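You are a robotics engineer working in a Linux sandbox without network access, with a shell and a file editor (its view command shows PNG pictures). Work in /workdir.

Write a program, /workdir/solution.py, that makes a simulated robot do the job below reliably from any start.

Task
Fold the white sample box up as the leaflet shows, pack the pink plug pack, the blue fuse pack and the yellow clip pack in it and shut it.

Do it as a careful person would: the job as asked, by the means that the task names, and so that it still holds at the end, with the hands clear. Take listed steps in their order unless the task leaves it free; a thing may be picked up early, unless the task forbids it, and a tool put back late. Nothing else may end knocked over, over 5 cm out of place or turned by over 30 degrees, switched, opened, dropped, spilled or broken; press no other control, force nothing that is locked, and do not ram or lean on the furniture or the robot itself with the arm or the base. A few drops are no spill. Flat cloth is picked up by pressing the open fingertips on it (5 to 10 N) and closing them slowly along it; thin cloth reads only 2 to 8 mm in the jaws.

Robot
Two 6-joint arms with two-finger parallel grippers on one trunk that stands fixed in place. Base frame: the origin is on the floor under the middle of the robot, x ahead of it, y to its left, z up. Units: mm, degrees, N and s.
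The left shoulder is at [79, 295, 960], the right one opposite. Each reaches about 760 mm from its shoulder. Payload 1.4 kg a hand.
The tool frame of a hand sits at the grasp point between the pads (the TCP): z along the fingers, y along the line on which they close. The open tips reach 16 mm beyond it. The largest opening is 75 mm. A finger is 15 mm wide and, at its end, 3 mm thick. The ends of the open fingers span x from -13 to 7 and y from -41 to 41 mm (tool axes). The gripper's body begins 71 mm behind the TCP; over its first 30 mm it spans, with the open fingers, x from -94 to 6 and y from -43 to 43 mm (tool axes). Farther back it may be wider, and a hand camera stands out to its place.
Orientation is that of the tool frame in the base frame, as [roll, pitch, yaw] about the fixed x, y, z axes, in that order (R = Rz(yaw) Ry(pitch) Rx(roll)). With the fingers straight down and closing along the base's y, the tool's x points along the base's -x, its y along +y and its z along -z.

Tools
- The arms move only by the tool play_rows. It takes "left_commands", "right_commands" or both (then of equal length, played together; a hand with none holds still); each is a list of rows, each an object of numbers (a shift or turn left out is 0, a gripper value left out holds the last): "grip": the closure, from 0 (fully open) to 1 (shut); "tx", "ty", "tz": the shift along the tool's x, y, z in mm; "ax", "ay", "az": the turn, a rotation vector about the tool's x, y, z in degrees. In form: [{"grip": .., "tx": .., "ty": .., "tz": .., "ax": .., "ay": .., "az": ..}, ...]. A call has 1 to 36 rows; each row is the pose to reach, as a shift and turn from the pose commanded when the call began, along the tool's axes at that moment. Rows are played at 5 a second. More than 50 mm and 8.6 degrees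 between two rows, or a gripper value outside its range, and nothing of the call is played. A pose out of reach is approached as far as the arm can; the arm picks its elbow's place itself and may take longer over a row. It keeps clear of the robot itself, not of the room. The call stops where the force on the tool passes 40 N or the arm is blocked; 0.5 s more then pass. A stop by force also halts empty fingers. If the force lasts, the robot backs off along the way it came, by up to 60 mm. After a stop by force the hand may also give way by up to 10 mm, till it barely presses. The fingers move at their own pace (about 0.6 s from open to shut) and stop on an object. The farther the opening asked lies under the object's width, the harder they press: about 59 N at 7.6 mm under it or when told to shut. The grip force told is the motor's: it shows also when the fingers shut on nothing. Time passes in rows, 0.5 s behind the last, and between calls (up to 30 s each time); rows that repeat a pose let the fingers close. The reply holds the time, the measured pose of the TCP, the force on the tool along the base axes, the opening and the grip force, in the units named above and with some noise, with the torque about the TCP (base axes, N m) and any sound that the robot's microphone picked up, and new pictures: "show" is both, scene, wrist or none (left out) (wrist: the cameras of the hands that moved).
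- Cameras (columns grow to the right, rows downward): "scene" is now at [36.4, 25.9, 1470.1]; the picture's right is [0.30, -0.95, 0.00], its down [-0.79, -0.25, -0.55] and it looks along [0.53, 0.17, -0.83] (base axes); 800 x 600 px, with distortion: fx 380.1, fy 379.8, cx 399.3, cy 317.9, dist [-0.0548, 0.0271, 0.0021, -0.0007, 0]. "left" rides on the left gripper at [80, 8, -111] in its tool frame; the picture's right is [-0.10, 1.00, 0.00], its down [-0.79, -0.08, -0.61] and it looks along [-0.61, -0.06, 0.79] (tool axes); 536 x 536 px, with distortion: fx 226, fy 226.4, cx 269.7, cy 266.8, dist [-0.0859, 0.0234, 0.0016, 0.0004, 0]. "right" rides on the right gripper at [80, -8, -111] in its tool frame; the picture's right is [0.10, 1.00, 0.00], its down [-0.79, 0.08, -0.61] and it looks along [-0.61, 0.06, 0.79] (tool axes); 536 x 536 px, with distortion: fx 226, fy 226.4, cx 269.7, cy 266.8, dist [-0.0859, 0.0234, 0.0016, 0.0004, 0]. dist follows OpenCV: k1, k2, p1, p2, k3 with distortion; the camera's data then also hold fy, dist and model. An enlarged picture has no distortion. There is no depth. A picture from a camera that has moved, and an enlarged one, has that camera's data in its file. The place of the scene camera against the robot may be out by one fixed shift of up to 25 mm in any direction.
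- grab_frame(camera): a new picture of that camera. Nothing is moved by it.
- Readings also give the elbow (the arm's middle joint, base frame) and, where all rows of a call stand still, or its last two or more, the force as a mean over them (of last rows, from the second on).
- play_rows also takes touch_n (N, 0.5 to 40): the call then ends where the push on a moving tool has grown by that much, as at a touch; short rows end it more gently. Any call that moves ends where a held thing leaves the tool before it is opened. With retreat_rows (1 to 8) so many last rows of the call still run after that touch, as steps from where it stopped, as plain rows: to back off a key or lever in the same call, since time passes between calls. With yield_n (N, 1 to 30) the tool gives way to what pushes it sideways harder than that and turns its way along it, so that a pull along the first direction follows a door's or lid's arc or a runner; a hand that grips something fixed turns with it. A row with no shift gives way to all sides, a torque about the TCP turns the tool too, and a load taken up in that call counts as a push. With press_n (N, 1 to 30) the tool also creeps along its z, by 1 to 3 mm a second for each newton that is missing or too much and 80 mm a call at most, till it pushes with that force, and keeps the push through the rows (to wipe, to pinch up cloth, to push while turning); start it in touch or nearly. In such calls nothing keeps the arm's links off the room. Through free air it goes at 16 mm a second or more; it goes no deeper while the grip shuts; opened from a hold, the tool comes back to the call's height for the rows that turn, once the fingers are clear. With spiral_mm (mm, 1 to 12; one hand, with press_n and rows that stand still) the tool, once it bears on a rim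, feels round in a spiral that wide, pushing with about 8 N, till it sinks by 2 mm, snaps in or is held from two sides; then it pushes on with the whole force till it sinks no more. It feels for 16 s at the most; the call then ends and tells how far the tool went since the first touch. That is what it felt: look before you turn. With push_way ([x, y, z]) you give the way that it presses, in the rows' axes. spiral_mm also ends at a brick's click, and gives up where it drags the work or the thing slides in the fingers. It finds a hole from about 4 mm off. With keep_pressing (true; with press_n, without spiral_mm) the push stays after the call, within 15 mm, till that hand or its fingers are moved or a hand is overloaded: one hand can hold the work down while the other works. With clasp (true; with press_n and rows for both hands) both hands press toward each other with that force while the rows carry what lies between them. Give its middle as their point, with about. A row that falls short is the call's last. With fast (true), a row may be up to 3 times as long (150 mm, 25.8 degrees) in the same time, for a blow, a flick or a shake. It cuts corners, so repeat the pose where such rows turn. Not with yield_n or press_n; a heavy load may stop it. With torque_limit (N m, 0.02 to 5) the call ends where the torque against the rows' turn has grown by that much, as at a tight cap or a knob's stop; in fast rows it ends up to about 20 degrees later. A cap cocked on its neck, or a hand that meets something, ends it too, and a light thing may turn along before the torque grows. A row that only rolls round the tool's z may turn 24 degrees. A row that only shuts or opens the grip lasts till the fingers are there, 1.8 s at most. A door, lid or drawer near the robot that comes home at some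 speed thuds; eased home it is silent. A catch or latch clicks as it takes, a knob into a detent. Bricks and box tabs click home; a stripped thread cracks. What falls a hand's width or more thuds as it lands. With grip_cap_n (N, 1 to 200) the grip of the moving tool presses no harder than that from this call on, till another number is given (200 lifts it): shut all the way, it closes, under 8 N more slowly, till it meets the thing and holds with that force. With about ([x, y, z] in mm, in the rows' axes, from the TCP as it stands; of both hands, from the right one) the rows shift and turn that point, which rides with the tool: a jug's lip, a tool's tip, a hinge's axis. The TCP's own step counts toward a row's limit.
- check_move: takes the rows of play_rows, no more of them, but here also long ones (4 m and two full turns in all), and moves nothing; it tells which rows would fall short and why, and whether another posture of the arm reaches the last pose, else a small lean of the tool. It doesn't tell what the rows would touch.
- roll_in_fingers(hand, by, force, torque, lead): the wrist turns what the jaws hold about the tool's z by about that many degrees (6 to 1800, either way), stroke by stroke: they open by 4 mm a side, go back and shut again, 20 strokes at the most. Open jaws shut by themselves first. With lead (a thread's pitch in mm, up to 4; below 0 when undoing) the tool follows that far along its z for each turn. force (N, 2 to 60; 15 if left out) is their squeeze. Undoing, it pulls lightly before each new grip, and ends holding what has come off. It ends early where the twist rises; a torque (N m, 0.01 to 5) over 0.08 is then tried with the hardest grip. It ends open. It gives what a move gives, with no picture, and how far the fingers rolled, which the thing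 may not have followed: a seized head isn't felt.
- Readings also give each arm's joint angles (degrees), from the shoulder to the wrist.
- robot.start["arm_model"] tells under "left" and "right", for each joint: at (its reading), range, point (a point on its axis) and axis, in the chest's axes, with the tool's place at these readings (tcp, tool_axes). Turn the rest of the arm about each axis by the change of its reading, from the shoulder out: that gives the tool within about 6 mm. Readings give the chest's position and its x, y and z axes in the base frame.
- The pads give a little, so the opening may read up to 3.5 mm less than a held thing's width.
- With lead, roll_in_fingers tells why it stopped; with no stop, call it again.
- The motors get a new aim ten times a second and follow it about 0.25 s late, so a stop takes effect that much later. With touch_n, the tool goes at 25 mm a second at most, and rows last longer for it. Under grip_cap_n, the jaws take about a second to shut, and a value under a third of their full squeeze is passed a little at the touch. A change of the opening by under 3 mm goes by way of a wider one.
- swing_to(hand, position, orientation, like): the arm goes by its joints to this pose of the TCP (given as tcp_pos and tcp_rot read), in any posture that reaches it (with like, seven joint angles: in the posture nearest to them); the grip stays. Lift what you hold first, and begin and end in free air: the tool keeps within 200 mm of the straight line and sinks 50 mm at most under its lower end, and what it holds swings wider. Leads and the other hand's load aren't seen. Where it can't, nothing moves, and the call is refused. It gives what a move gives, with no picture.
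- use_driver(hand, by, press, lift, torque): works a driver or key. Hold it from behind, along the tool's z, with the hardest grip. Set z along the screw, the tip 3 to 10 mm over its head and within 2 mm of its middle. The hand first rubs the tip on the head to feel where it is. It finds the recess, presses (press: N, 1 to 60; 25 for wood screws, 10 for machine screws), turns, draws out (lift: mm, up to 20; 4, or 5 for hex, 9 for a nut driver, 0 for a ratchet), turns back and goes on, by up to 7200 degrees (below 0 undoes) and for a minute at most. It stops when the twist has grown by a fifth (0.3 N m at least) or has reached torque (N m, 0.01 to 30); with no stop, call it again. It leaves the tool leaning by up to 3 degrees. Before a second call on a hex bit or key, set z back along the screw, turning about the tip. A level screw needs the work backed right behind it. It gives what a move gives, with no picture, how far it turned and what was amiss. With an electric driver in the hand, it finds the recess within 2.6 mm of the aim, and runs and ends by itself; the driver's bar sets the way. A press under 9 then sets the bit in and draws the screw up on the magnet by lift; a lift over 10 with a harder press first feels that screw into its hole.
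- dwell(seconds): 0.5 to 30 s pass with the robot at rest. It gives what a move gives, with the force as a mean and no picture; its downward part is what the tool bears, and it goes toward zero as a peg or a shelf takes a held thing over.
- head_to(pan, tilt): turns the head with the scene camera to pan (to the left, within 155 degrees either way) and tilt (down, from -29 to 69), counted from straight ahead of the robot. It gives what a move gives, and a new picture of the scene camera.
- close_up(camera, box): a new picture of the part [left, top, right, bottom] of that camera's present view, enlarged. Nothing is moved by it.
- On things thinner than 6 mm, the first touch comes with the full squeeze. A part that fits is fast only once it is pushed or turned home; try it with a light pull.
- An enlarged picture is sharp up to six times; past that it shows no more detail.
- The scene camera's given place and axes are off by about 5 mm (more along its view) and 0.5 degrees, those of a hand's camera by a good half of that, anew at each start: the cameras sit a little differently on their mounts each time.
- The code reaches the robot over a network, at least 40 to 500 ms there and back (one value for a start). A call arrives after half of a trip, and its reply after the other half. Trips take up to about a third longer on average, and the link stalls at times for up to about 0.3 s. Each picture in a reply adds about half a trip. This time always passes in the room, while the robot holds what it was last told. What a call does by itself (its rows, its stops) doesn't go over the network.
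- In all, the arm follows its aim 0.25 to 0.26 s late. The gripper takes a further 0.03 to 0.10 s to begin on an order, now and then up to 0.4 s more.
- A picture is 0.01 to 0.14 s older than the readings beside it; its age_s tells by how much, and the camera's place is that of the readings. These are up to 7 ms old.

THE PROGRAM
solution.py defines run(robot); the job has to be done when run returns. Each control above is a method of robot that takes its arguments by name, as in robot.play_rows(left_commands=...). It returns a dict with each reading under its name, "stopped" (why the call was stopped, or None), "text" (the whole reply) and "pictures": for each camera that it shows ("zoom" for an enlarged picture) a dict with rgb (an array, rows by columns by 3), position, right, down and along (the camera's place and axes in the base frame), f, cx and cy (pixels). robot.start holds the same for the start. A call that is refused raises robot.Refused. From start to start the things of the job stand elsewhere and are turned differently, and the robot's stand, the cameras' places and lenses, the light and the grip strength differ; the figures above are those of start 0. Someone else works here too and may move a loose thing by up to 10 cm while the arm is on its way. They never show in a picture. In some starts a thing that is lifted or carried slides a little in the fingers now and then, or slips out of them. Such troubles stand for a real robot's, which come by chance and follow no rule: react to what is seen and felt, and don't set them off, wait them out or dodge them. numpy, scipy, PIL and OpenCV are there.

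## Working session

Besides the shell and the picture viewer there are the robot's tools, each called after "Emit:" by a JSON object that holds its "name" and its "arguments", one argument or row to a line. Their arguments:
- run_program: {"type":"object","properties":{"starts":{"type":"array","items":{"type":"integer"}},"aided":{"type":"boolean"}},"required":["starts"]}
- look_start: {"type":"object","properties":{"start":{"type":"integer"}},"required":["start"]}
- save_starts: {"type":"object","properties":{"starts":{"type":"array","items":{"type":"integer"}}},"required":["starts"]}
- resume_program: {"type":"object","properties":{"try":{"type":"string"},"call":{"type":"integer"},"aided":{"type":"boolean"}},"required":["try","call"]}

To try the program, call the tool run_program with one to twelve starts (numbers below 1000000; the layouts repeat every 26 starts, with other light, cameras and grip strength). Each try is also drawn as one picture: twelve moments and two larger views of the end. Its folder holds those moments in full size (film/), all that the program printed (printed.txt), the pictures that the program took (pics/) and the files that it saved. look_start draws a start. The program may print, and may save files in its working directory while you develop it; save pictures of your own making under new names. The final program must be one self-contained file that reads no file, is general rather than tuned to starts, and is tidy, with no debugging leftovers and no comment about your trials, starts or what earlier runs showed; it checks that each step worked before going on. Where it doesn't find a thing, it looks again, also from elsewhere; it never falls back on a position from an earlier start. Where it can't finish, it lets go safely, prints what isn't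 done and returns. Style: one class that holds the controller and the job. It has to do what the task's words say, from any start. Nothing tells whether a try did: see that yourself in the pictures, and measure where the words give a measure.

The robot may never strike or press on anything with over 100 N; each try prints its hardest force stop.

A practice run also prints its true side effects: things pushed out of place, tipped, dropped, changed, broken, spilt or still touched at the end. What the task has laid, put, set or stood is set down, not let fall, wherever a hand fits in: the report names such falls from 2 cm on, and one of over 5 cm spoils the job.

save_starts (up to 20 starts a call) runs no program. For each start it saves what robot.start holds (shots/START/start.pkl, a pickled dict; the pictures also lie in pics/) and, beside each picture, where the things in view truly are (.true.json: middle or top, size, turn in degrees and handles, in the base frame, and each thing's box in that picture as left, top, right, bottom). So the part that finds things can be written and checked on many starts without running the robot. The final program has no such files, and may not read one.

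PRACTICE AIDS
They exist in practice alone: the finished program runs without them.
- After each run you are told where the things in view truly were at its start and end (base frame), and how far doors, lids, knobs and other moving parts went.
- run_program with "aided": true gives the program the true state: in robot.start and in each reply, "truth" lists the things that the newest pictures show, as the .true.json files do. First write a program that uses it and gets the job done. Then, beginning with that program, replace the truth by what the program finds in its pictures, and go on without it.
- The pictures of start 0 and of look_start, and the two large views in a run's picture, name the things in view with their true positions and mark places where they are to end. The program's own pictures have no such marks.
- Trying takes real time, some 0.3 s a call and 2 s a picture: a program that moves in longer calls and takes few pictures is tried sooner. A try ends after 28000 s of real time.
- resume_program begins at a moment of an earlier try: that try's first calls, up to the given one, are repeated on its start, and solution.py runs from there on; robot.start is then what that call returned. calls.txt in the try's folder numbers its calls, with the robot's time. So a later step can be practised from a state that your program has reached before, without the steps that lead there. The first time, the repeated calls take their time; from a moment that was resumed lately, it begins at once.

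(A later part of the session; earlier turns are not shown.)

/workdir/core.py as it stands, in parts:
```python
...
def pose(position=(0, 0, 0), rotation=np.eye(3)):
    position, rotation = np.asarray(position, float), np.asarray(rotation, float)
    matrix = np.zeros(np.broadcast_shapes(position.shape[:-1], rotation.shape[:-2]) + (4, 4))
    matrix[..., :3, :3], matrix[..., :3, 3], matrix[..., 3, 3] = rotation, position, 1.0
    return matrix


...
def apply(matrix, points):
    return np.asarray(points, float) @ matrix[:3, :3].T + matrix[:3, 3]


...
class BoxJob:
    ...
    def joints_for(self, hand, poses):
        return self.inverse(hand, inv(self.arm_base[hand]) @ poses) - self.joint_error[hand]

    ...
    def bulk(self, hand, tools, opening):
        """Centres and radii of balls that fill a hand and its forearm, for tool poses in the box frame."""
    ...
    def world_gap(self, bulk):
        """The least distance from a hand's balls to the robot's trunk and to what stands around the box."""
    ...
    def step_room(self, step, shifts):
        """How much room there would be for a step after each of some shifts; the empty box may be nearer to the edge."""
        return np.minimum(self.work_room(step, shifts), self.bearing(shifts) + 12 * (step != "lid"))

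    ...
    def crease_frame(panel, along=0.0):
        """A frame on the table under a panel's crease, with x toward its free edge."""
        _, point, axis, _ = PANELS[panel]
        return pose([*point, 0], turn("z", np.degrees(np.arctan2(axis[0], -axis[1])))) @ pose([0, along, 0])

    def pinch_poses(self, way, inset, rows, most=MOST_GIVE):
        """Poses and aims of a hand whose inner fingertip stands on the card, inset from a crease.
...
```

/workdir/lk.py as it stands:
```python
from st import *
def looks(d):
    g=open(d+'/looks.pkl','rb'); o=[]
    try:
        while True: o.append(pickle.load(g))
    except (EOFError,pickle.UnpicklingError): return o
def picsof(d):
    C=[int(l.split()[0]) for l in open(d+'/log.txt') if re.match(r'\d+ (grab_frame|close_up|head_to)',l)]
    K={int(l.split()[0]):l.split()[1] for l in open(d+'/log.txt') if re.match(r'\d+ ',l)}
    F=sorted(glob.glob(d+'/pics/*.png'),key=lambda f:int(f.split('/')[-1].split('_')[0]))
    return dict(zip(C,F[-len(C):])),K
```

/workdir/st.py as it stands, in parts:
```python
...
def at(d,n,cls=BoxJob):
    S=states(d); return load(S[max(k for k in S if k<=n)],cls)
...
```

```bash
cd /workdir; for f in runs/07[6-9]_*/log.txt runs/08[12]_*/log.txt; do awk -v r=$(basename $(dirname $f)) '/pinch|follow|carry|slide|press|LOOK/{c=substr($0,1,90)} /would meet/{m=$0; sub(/.*as far as the arm can: /,"",m); h=($0~/left hand out/)?"L":"R"; print r,$1,h,c,"|",substr(m,1,90)}' $f; done | grep -v start212 | sed "s/the arm would meet//" | cut -c1-200
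cat > /tmp/e.py <<'E'
from lk import *
d='runs/082_start212'
for n,way in ((343,(20,-1,-15)),(361,(38,-1,-30))):
    j=at(d,n); j.setbacks=0
    for along in (way[0],-way[0]):
        w=('left',j.crease_frame('flap',along),way[1],way[2])
        if abs(w[1][0,3]-way[0])>1: continue
        tools,aims=j.pinch_poses(w,36,[(-2.3,75,0,f,2,0.35) for f in (0,8,14,17.6,22)])
        c,r=j.bulk('left',aims,75); b=apply(j.table@j.box,c)
        for k in range(5):
            i=np.argsort(b[k,:,0]-r)[:3]; print(n,(j.table@j.box@aims[k])[:3,3],[(b[k,q].round().tolist(),float(r[q])) for q in i],j.world_gap((c[k],r)).round(), j.joints_for('left',j.box@aims[k]))
    print(j.step_room('flap',pose()[None]), apply(j.table,j.ground)[:,0].min())
E
PYTHONPATH=$PYTHONPATH:. python3 /tmp/e.py
```

```text
076_start52 731 R #   follow right [-40.5  75.    0.   34.    0.    0. ] | row 2 (row 2:  the other arm; short by 5.0 mm and 2.0 degrees)'] 
076_start52 733 R #   follow right [-40.5  75.    0.   34.    0.    0. ] | row 1 (row 1:  the other arm; short by 6.0 mm and 2.0 degrees)'] 
076_start52 735 R #   follow right [-40.5  75.    0.   34.    0.    0. ] | row 1 (row 1:  the other arm; short by 10.0 mm and 2.0 degrees)'] 
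077_start78 792 R #   follow right [-40.5  75.    0.   34.    0.    0. ] | row 3 (row 3:  the other arm; short by 11.0 mm and 4.0 degrees)'] 
077_start78 796 R #   follow right [-40.5  75.    0.   34.    0.    0. ] | row 1 (row 1:  the other arm; short by 8.0 mm and 1.0 degrees)'] 
078_start104 757 R #   follow right [-40.5  75.    0.   34.    0.    0. ] | row 1 (row 1:  the other arm; short by 15.0 mm and 2.0 degrees)'] 
078_start104 759 R #   follow right [-40.5  75.    0.   34.    0.    0. ] | row 1 (row 1:  the other arm; short by 10.0 mm and 1.0 degrees)'] 
078_start110 754 R #   follow right [-40.5  75.    0.   34.    0.    0. ] | row 3 (row 3:  the other arm; short by 11.0 mm and 2.0 degrees)'] 
078_start110 756 R #   follow right [-40.5  75.    0.   34.    0.    0. ] | row 1 (row 1:  the other arm; short by 10.0 mm and 1.0 degrees)'] 
078_start114 755 L #   follow left [ 30 100 -12   0   0   0] | row 4 (row 4:  the other arm; short by 15.0 mm and 2.0 degrees)'] 
078_start114 757 L #   follow left [ 30 100 -12   0   0   0] | row 1 (row 1:  the other arm; short by 8.0 mm and 0.0 degrees)'] 
078_start114 759 L #   follow left [ 30 100 -12   0   0   0] | row 1 (row 1:  the other arm; short by 10.0 mm and 0.0 degrees)'] 
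078_start114 761 L #   follow left [ 30 100 -12   0   0   0] | row 1 (row 1:  the other arm; short by 14.0 mm and 0.0 degrees)'] 
079_start130 720 R #   follow right [-40.5  75.    0.   34.    0.    0. ] | row 2 (row 2:  the other arm; short by 10.0 mm and 2.0 degrees)'] 
079_start130 722 R #   follow right [-40.5  75.    0.   34.    0.    0. ] | row 1 (row 1:  the other arm; short by 10.0 mm and 1.0 degrees)'] 
081_start156 631 L #   follow left [ 30 100 -12   0   0   0] | row 2 (row 2:  the other arm; short by 5.0 mm and 1.0 degrees)'] 
081_start156 632 L #   follow left [ 30 100 -12   0   0   0] | row 1 (row 1:  the other arm; short by 13.0 mm and 1.0 degrees)'] 
081_start156 633 L #   follow left [ 30 100 -12   0   0   0] | row 1 (row 1:  the other arm; short by 9.0 mm and 0.0 degrees)'] 
081_start156 634 L #   follow left [ 30 100 -12   0   0   0] | row 1 (row 1:  the other arm; short by 12.0 mm and 0.0 degrees)'] 
081_start42 524 R #   follow right [-40.5  75.    0.   34.    0.    0. ] | row 2 (row 2:  the other arm; short by 5.0 mm and 2.0 degrees)'] 
081_start42 525 R #   follow right [-40.5  75.    0.   34.    0.    0. ] | row 1 (row 1:  the other arm; short by 3.0 mm and 5.0 degrees)'] 
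081_start42 526 R #   follow right [-40.5  75.    0.   34.    0.    0. ] | row 1 (row 1:  the other arm; short by 8.0 mm and 3.0 degrees)'] 
081_start43 619 L #   follow left [ 30 100 -12   0   0   0] | row 2 (row 2:  the other arm; short by 7.0 mm and 1.0 degrees)'] 
081_start43 620 L #   follow left [ 30 100 -12   0   0   0] | row 1 (row 1:  the other arm; short by 13.0 mm and 1.0 degrees)'] 
081_start43 621 L #   follow left [ 30 100 -12   0   0   0] | row 1 (row 1:  the other arm; short by 8.0 mm and 0.0 degrees)'] 
081_start43 622 L #   follow left [ 30 100 -12   0   0   0] | row 1 (row 1:  the other arm; short by 11.0 mm and 0.0 degrees)'] 
081_start47 584 L #   follow left [ 30 100 -12   0   0   0] | row 4 (row 4:  the other arm; short by 4.0 mm and 1.0 degrees)'] 
081_start47 585 L #   follow left [ 30 100 -12   0   0   0] | row 1 (row 1:  the other arm; short by 8.0 mm and 0.0 degrees)'] 
081_start47 586 L #   follow left [ 30 100 -12   0   0   0] | row 1 (row 1:  the other arm; short by 12.0 mm and 0.0 degrees)'] 
081_start47 587 L #   follow left [ 30 100 -12   0   0   0] | row 1 (row 1:  the other arm; short by 9.0 mm and 0.0 degrees)'] 
081_start48 600 L #   follow left [ 30 100 -12   0   0   0] | row 2 (row 2:  the other arm; short by 15.0 mm and 2.0 degrees)'] 
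081_start48 601 L #   follow left [ 30 100 -12   0   0   0] | row 1 (row 1:  the other arm; short by 13.0 mm and 1.0 degrees)'] 
081_start48 602 L #   follow left [ 30 100 -12   0   0   0] | row 1 (row 1:  the other arm; short by 9.0 mm and 1.0 degrees)'] 
081_start48 603 L #   follow left [ 30 100 -12   0   0   0] | row 1 (row 1:  the other arm; short by 11.0 mm and 1.0 degrees)'] 
082_start73 561 L #   follow left [ 30 100 -12   0   0   0] | row 5 (row 5:  the other arm; short by 12.0 mm and 2.0 degrees)'] 
082_start73 562 L #   follow left [ 30 100 -12   0   0   0] | row 1 (row 1:  the other arm; short by 9.0 mm and 0.0 degrees)'] 
082_start73 563 L #   follow left [ 30 100 -12   0   0   0] | row 1 (row 1:  the other arm; short by 12.0 mm and 0.0 degrees)'] 
082_start73 564 L #   follow left [ 30 100 -12   0   0   0] | row 1 (row 1:  the other arm; short by 8.0 mm and 0.0 degrees)'] 
082_start73 568 L #   follow left [ 30 100 -12   0   0   0] | row 1 (row 1:  the other arm; short by 4.0 mm and 0.0 degrees)'] 
082_start74 613 R #   follow right [-40.5  75.    0.   34.    0.    0. ] | row 2 (row 2:  the other arm; short by 7.0 mm and 1.0 degrees)'] 
082_start74 614 R #   follow right [-40.5  75.    0.   34.    0.    0. ] | row 1 (row 1:  the other arm; short by 10.0 mm and 1.0 degrees)'] 
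343 [331.2 375.7 766.1] [([159.0, 327.0, 1206.0], 70.0), ([189.0, 338.0, 1166.0], 60.0), ([218.0, 349.0, 1127.0], 52.0)] 29.0 [ 20.3  18.6 136.5   9.1   3.5  -2.5]
343 [309.3 370.3 753.3] [([166.0, 330.0, 1203.0], 70.0), ([193.0, 340.0, 1162.0], 60.0), ([221.0, 350.0, 1121.0], 52.0)] 14.0 [ 20.3  20.3 138.3   9.8   2.7  -2.3]
343 [292.5 366.1 744.9] [([171.0, 332.0, 1201.0], 70.0), ([197.0, 341.0, 1159.0], 60.0), ([222.0, 350.0, 1116.0], 52.0)] 3.0 [ 20.3  21.6 139.6  10.3   2.1  -2.1]
343 [282.3 363.5 740.4] [([174.0, 333.0, 1200.0], 70.0), ([199.0, 342.0, 1157.0], 60.0), ([184.0, 338.0, 852.0], 20.0)] -4.0 [ 20.3  22.4 140.4  10.6   1.8  -2. ]
343 [269.7 360.3 735.4] [([178.0, 334.0, 1198.0], 70.0), ([201.0, 342.0, 1154.0], 60.0), ([176.0, 335.0, 851.0], 20.0)] -21.0 [ 20.3  23.3 141.4  10.9   1.3  -1.9]
[17.] 322.23787509232267
361 [327.2 370.4 767. ] [([125.0, 312.0, 1215.0], 70.0), ([149.0, 320.0, 1171.0], 60.0), ([173.0, 328.0, 1127.0], 52.0)] 9.0 [ 18.3  10.4 153.7 -15.2   0.1  -7.7]
361 [292.7 360.8 749. ] [([133.0, 315.0, 1213.0], 70.0), ([154.0, 321.0, 1168.0], 60.0), ([175.0, 328.0, 1123.0], 52.0)] -18.0 [ 18.3  12.1 155.8 -12.   -0.4  -7.4]
361 [265.9 353.3 738.3] [([138.0, 316.0, 1212.0], 70.0), ([157.0, 322.0, 1166.0], 60.0), ([176.0, 329.0, 1119.0], 52.0)] -30.0 [ 18.3  13.4 157.4  -9.7  -0.8  -7.1]
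361 [249.6 348.7 733.1] [([141.0, 317.0, 1211.0], 70.0), ([159.0, 323.0, 1164.0], 60.0), ([139.0, 308.0, 828.0], 20.0)] -34.0 [ 18.3  14.1 158.4  -8.2  -1.   -7. ]
361 [234.6 344.9 729.2] [([144.0, 318.0, 1211.0], 70.0), ([160.0, 324.0, 1163.0], 60.0), ([129.0, 306.0, 829.0], 20.0)] -37.0 [ 18.3  14.8 159.3  -7.   -1.3  -6.8]
[8.2] 322.23787509232267
```

```bash
cd /workdir; awk '/^516 /{f=1} /^674 /{f=0} f' runs/082_start217/log.txt | grep '^#' | sed 's/  */ /g' | cut -c1-70 | paste -sd' ' | sed 's/# follow/\nfollow/g; s/# //g' | cut -c1-900;  cat > /tmp/e.py <<'E'
from lk import *
d='runs/082_start217'; P,K=picsof(d)
print([(n,K[n]) for n in P if 500<n<640])
ns=[515,556,557,592,593,632]
ims=[cv2.resize(cv2.imread(P[n]),(560,460)) for n in ns]
cv2.imwrite('/tmp/v.png',np.vstack([np.hstack(ims[:3]),np.hstack(ims[3:])]))
E
PYTHONPATH=$PYTHONPATH:. python3 /tmp/e.py; ls runs/082_start217/film
```

```text
516 LOOK t1436/1952/305 0.55 0.56 [-88. -25.3 -14.7]  
follow right [-3.3 27. 0. 0. 0. 0. ] 522 r [ 8. -57.3 61.4] F [-1. -0. 1.] w27  523 r [ 6.9 -58.6 57.3] F [-1. -1. 1.] w27  524 r [ 5.2 -58.1 25.4] F [-3. -1. 2.] w27  525 r [ 4.9 -58.6 26.7] F [-1. -0. -0.] w27  526 r [ 6.6 -58.4 29.2] F [-1. -1. -1.] w27  527 r [ 6.8 -59. 29. ] F [1. 1. 1.] w9  off [ 0.8 0.6 -1.3] 
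follow right [ 3.4 31. -14. 0. 0. -1.5] 528 r [ 9.9 -67.3 38. ] F [ 2. 0. -1.] w9  
follow left [122. 45. -45. 0. 0. -1.5] 531 l [ 4.7 243. 10.4] F [0. 2. 0.] w0  532 l [ 5.8 190.9 14.7] F [ 2. 1. -1.] w0  533 l [ 6.8 181.8 51.2] F [ 1. 1. -0.] w0  off [-2.3 -1.2 5.6] 
follow right [-3.3 27. 0. 0. 0. 12. ] 534 r [ 8. -63.5 30.1] F [-4. -3. 0.] w9  535 r [ 7.9 -62.7 30.2] F [-1. -3. -0.] w9  536 r [ 6.9 -61.3 29.7] F [ 2. -1. -0.] w9  537 r [ 6.3 -60.5 29.3] F [ 2. -1. 0.] w9  538 r [ 3.4 -59.3 24.2] F [ 3. -1. 15.] w9  off [ 1.1 -2.8 -6.1] 
follow left [140 55 -45 0 0 0] 539 l [ 6.3 161.9 79. ] F [ 1. 2. -2.] w0  540 l [ 5.5 137.9 95.5] F [ 1. 2. -2.] w0  541 l [ 4.4 104.2 101.4] F [ 1. 2. -0.] w0  542 l [ 3.7 71.4 103.5] F [-0. 2. 0.] w0  543 l [ 3.3 56.6 103. ] F [-2. 5. 4.] w0  544 l [ 3.5 51.2 103.2] F [-3. 5. 4.] w0  545 l [ 5.6 109.7 94.5] F [ 1. 1. -0.] w0  546 l [ 3.7 148.2 71.1] F [-0. 0. 0.] w0  547 l [ 4.4 201.6 55.8] F [-2. -2. 0.] w0  off [-0.4 1.1 0.2] 
follow right [-17 62 0 27 0 0] 548 r [ 9.1 -63.4 30.8] F [ 1. 0. -1.] w9  549 r [ 7.8 -60.5 30.8] F [ 1. -0. -1.] w27  550 r [ 7. -57.6 31.4] F [ 2. 1. -0.] w27  551 r [ 6.1 -56.9 52.9] F [ 0. -1. -0.] w27  552 r [ 6.8 -56.3 56.3] F [ 1. 1. -1.] w27  553 r [ 6.5 -59.2 63.8] F [-0. -0. -0.] w27  off [ 1.2 0.3 -1.5] 557 glance 0.11 [-23.4 -0.3 -9.4] 557 glance 0.28 [ 4.8 -5.8 1.9] 557 glance 0.14 [-22.6 -7.4 -6.6] 557 LOOK t1506/2049/322 0.67 0.28 c0.42 [-86.4 -28.9 -15.3] back=13  way lid ('right', 'front', 1) 28 way lid ('left', 'back', -1) -8 559 glance 0.54 [-1.4 -0.7 -0.2] 
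follow right [-3.3 27. 0. 0. 0. 0. ] 560 r [ 5.1 -56.5 55. ] F [-1. 0. 0.] w27  561 r [ 5.5 -59.5 29.8] F [-3. -2. -1.] w27  562 r [ 6. -58.5 29.2] F [1. 1. 1.] w9  off [ 0.3 -0.2 -1.1] 
follow right [ 3.4 31. -14. 0. 0. -1.5] 563 r [ 8.8 -68.7 36.7] F [ 4. 2. -1.] w9  
follow left [ 24 24 -45 0 1 -2] 565 l [ 5.3 141. 13.9] F [-1. -1. 1.] w0  566 l [ 2.6 89. 12.5] F [-1. 1. -0.] w0  567 l [ 8.6 79.2 34.6] F [ 1. 1. -1.] w0  off [-6.9 -3. 10.1] 
follow right [-3.3 27. 0. 0. 0. 12. ] 568 r [ 10.6 -58.9 40.1] F [ 1. -1. 1.] w9  569 r [ 10.7 -55.7 35.1] F [ 2. -0. 2.] w9  570 r [ 10.6 -54.8 32.9] F [3. 1. 1.] w9  571 r [ 9.6 -55.2 31.9] F [2. 0. 2.] w9  572 r [ 6.6 -55.5 22.8] F [-2. -1. 16.] w9  off [-2.7 0.5 -7.5] 
follow left [140 40 -45 0 0 0] 573 l [ 9.5 76.7 35.4] F [ 0. 4. -4.] w0  574 l [ 9.4 77.1 34.4] F [ 2. 3. -3.] w0  575 l [ 9.2 78.7 32.4] F [ 1. 3. -2.] w0  576 l [ 9.2 79.1 31.8] F [ 1. 1. -3.] w0  577 l [ 8.4 76.6 31.8] F [ 1. 4. -0.] w0  578 l [ 5.8 67.7 28.6] F [ 1. 5. -0.] w0  579 l [ 5.4 66.1 29.1] F [ 2. 4. -2.] w0  580 l [ 5.1 64.6 29.4] F [ 1. 3. -3.] w0  581 l [ 2.3 64.9 31.4] F [ 1. 3. -3.] w0  582 l [ 4.1 101.8 21.3] F [0. 0. 0.] w0  583 l [ 8. 200.8 40.7] F [-0. -0. 0.] w0  off [-1.3 -2.5 0.1] 
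follow right [-17 62 0 27 0 0] 584 r [ 8.5 -61.5 31.7] F [-2. -1. -0.] w9  585 r [ 7.8 -59.3 32.2] F [-0. -1. -1.] w27  586 r [ 5.7 -60.4 52.8] F [ 3. 1. -1.] w27  587 r [ 5.1 -59.5 52.6] F [-3. -2. -1.] w27  588 r [ 5.5 -58.6 54.1] F [-2. 0. -2.] w27  589 r [ 6.7 -60.9 62.2] F [-4. -2. -1.] w27  off [ 2.9 0.5 -3.1] 593 glance 0.21 [-23.1 -4.7 -7.7] 593 glance 0.09 [-32.2 -10.1 -5.2] 593 glance 0.07 [-24.6 2.4 -9.9] 593 LOOK t1604/2147/327 0.66 0.21 c0.35 [-85.8 -30.9 -15.4] back=36  way lid ('right', 'front', 1) 28 way lid ('left', 'back', -1) -8 596 glance 0.44 [-2.3 -0.6 0.3] 599 LOOK t1621/2167/332 0.46 0.5 [-85.8 -30.9 -15.4]  
follow right [-3.3 27. 0. 0. 0. 0. ] 603 r [ 7.3 -58.2 53.5] F [-3. -2. 0.] w27  604 r [ 6.4 -58.9 32.2] F [ 1. -0. 0.] w27  605 r [ 7. -59.8 30.1] F [-2. -1. 1.] w9  off [ 1.6 0.9 -0.2] 
follow right [-3.3 27. 0. 0. 0. 12. ] 606 r [ 7. -59.8 30. ] F [-1. -1. 0.] w9  607 r [ 3.5 -58.2 24.8] F [-5. -2. 16.] w9  off [ 0. -2.7 -5.5] 
follow left [-28 124 -42 0 2 1] 610 l [ 4.8 174.3 58.1] F [ 1. -0. 0.] w0  611 l [ 4.2 147.3 91.4] F [-0. -0. -0.] w0  612 l [ 5.9 112.4 119.7] F [-3. 1. -1.] w0  613 l [ 6.7 67.9 129.3] F [-0. 0. -1.] w0  614 l [ 6. 32.5 121.7] F [1. 1. 2.] w0  off [-1.5 -0.5 -2.9] 
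follow right [-11.2 51.3 -48. 22. 1.5 0. ] 615 r [ 5.8 -55.7 30.9] F [-5. -4. 0.] w9  616 r [ 8.7 -48.5 35. ] F [-1. -1. 0.] w24  617 r [ 5.1 -48. 39.2] F [ 2. 1. -0.] w28  618 r [ 5.6 -45.5 49. ] F [ 2. 1. -0.] w38  619 r [ 6.2 -51.3 53.9] F [ 0. -1. -0.] w36  620 r [ 5.9 -56. 46.8] F [ 1. -0. 1.] w22  off [-4.1 -0.3 1.4] 
follow left [-70 92 -28 0 1 2] 621 l [ 6.9 7. 130.5] F [-4. 4. 6.] w0  622 l [ 6.9 6.1 128.6] F [-0. 4. 7.] w0  623 l [ 7.4 5.2 126.7] F [-0. 4. 9.] w0  624 l [ 7.7 5.8 123.5] F [-0. 5. 9.] w0  625 l [ 8.6 3. 117. ] F [-2. 10. 16.] w0  626 l [ 8.9 -0.4 114.4] F [-3. 10. 15.] w0  627 l [ 8.9 -5.5 114.6] F [-2. 9. 15.] w0  628 l [ 9. -10.2 115.3] F [-0. 8. 14.] w0  628 ASTRAY Astray something was in the left hand's way 634 glance 0.29 [-25.3 -10.7 -6.2] 634 glance 0.26 [18.3 -4.9 7.3] 634 glance 0.13 [-22.6 4. -5.6] 634 LOOK t1680/2248/354 0.56 0.54 0.29 c0.21 [-85.4 -33.1 -15.5] bac way lid ('right', 'front', 1) 28 way lid ('left', 'back', -1) -8 639 glance 0.59 [-2.7 0. 0.3] 
follow right [-3.3 27. 0. 0. 0. 0. ] 640 r [ 6.2 -59.9 54.3] F [-3. -3. 0.] w27  641 r [ 7.2 -58.5 29.6] F [ 2. -0. 0.] w27  642 r [ 6.6 -59. 27.5] F [-1. -0. 1.] w9  off [ 0.8 0.5 -2.7] 
follow right [-3.3 27. 0. 0. 0. 12. ] 643 r [ 6.6 -59. 27.5] F [1. 0. 2.] w9  644 r [ 6.6 -59. 27.9] F [-0. -0. -1.] w9  645 r [ 6.5 -58.8 28. ] F [ 2. -0. 0.] w9  646 r [ 5.9 -58.2 28. ] F [-1. -0. -1.] w9  647 r [ 2.4 -58. 22.7] F [-3. -2. 13.] w9  off [-0.2 -3.8 -7.6] 
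follow left [-28 124 -42 0 2 1] 649 l [ 5.4 174.1 56.6] F [ 2. 1. -0.] w0  650 l [ 3.3 150.4 92.1] F [ 2. 0. -1.] w0  651 l [ 6.2 113.3 116.6] F [-1. -1. -2.] w0  652 l [ 6.8 65.4 130.5] F [-3. 1. -0.] w0  653 l [ 6.3 32.2 123.5] F [ 0. 1. -0.] w0  off [-1.8 -0.8 -1.1] 
follow right [-11.2 51.3 -48. 22. 1.5 0. ] 654 r [ 5.7 -54.6 30.4] F [ 2. 1. -1.] w9  655 r [ 7.2 -47.2 33.2] F [-2. -1. 0.] w24  656 r [ 4.6 -46.9 38.4] F [-2. -1. 0.] w28  657 r [ 6.3 -42.6 49. ] F [ 3. 1. -0.] w38  658 r [ 3.6 -48.8 52.9] F [-2. -1. 1.] w36  659 r [ 3.6 -55.1 46.8] F [ 0. -0. 0.] w22  off [-5. -2.6 1.4] 
follow left [-70 92 -28 0 1 2] 660 l [ 8.1 6.2 131. ] F [-2. 6. 7.] w0  661 l [ 8.4 5.1 129.5] F [-0. 3. 6.] w0  662 l [ 8.6 5.1 126.8] F [-0. 5. 8.] w0  663 l [ 9.2 7.8 122.3] F [-0. 4. 9.] w0  664 l [ 9.6 -3.7 120.9] F [-3. 10. 16.] w0  665 l [ 9.9 -5.3 119.7] F [-2. 9. 15.] w0  666 l [ 10. -7.6 118.3] F [-0. 8. 13.] w0  667 l [ 10.1 -8. 116.9] F [-1. 7. 13.] w0  667 ASTRAY Astray something was in the left hand's way 673 glance 0.21 [-25.3 4.6 -6.9] 673 glance 0.46 [ 5.2 -12.8 -0.6] 673 glance 0.15 [-25.3 -3.9 -8. ] 673 LOOK t1759/2338/373 0.65 0.6 0.46 c0.27 [-84.6 -35.5 -16.3] back way lid ('right', 'front', 1) 28 way lid ('left', 'back', -1) -8
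[(502, 'close_up'), (503, 'close_up'), (504, 'close_up'), (505, 'close_up'), (506, 'close_up'), (507, 'close_up'), (513, 'grab_frame'), (515, 'close_up'), (516, 'close_up'), (556, 'close_up'), (557, 'close_up'), (559, 'grab_frame'), (592, 'close_up'), (593, 'close_up'), (596, 'grab_frame'), (598, 'close_up'), (599, 'close_up'), (632, 'close_up'), (633, 'close_up'), (634, 'close_up'), (639, 'grab_frame')]
00_0s.png
01_54s.png
02_103s.png
03_182s.png
04_310s.png
05_493s.png
06_688s.png
07_945s.png
08_1171s.png
09_1466s.png
10_1717s.png
11_2074s.png
```

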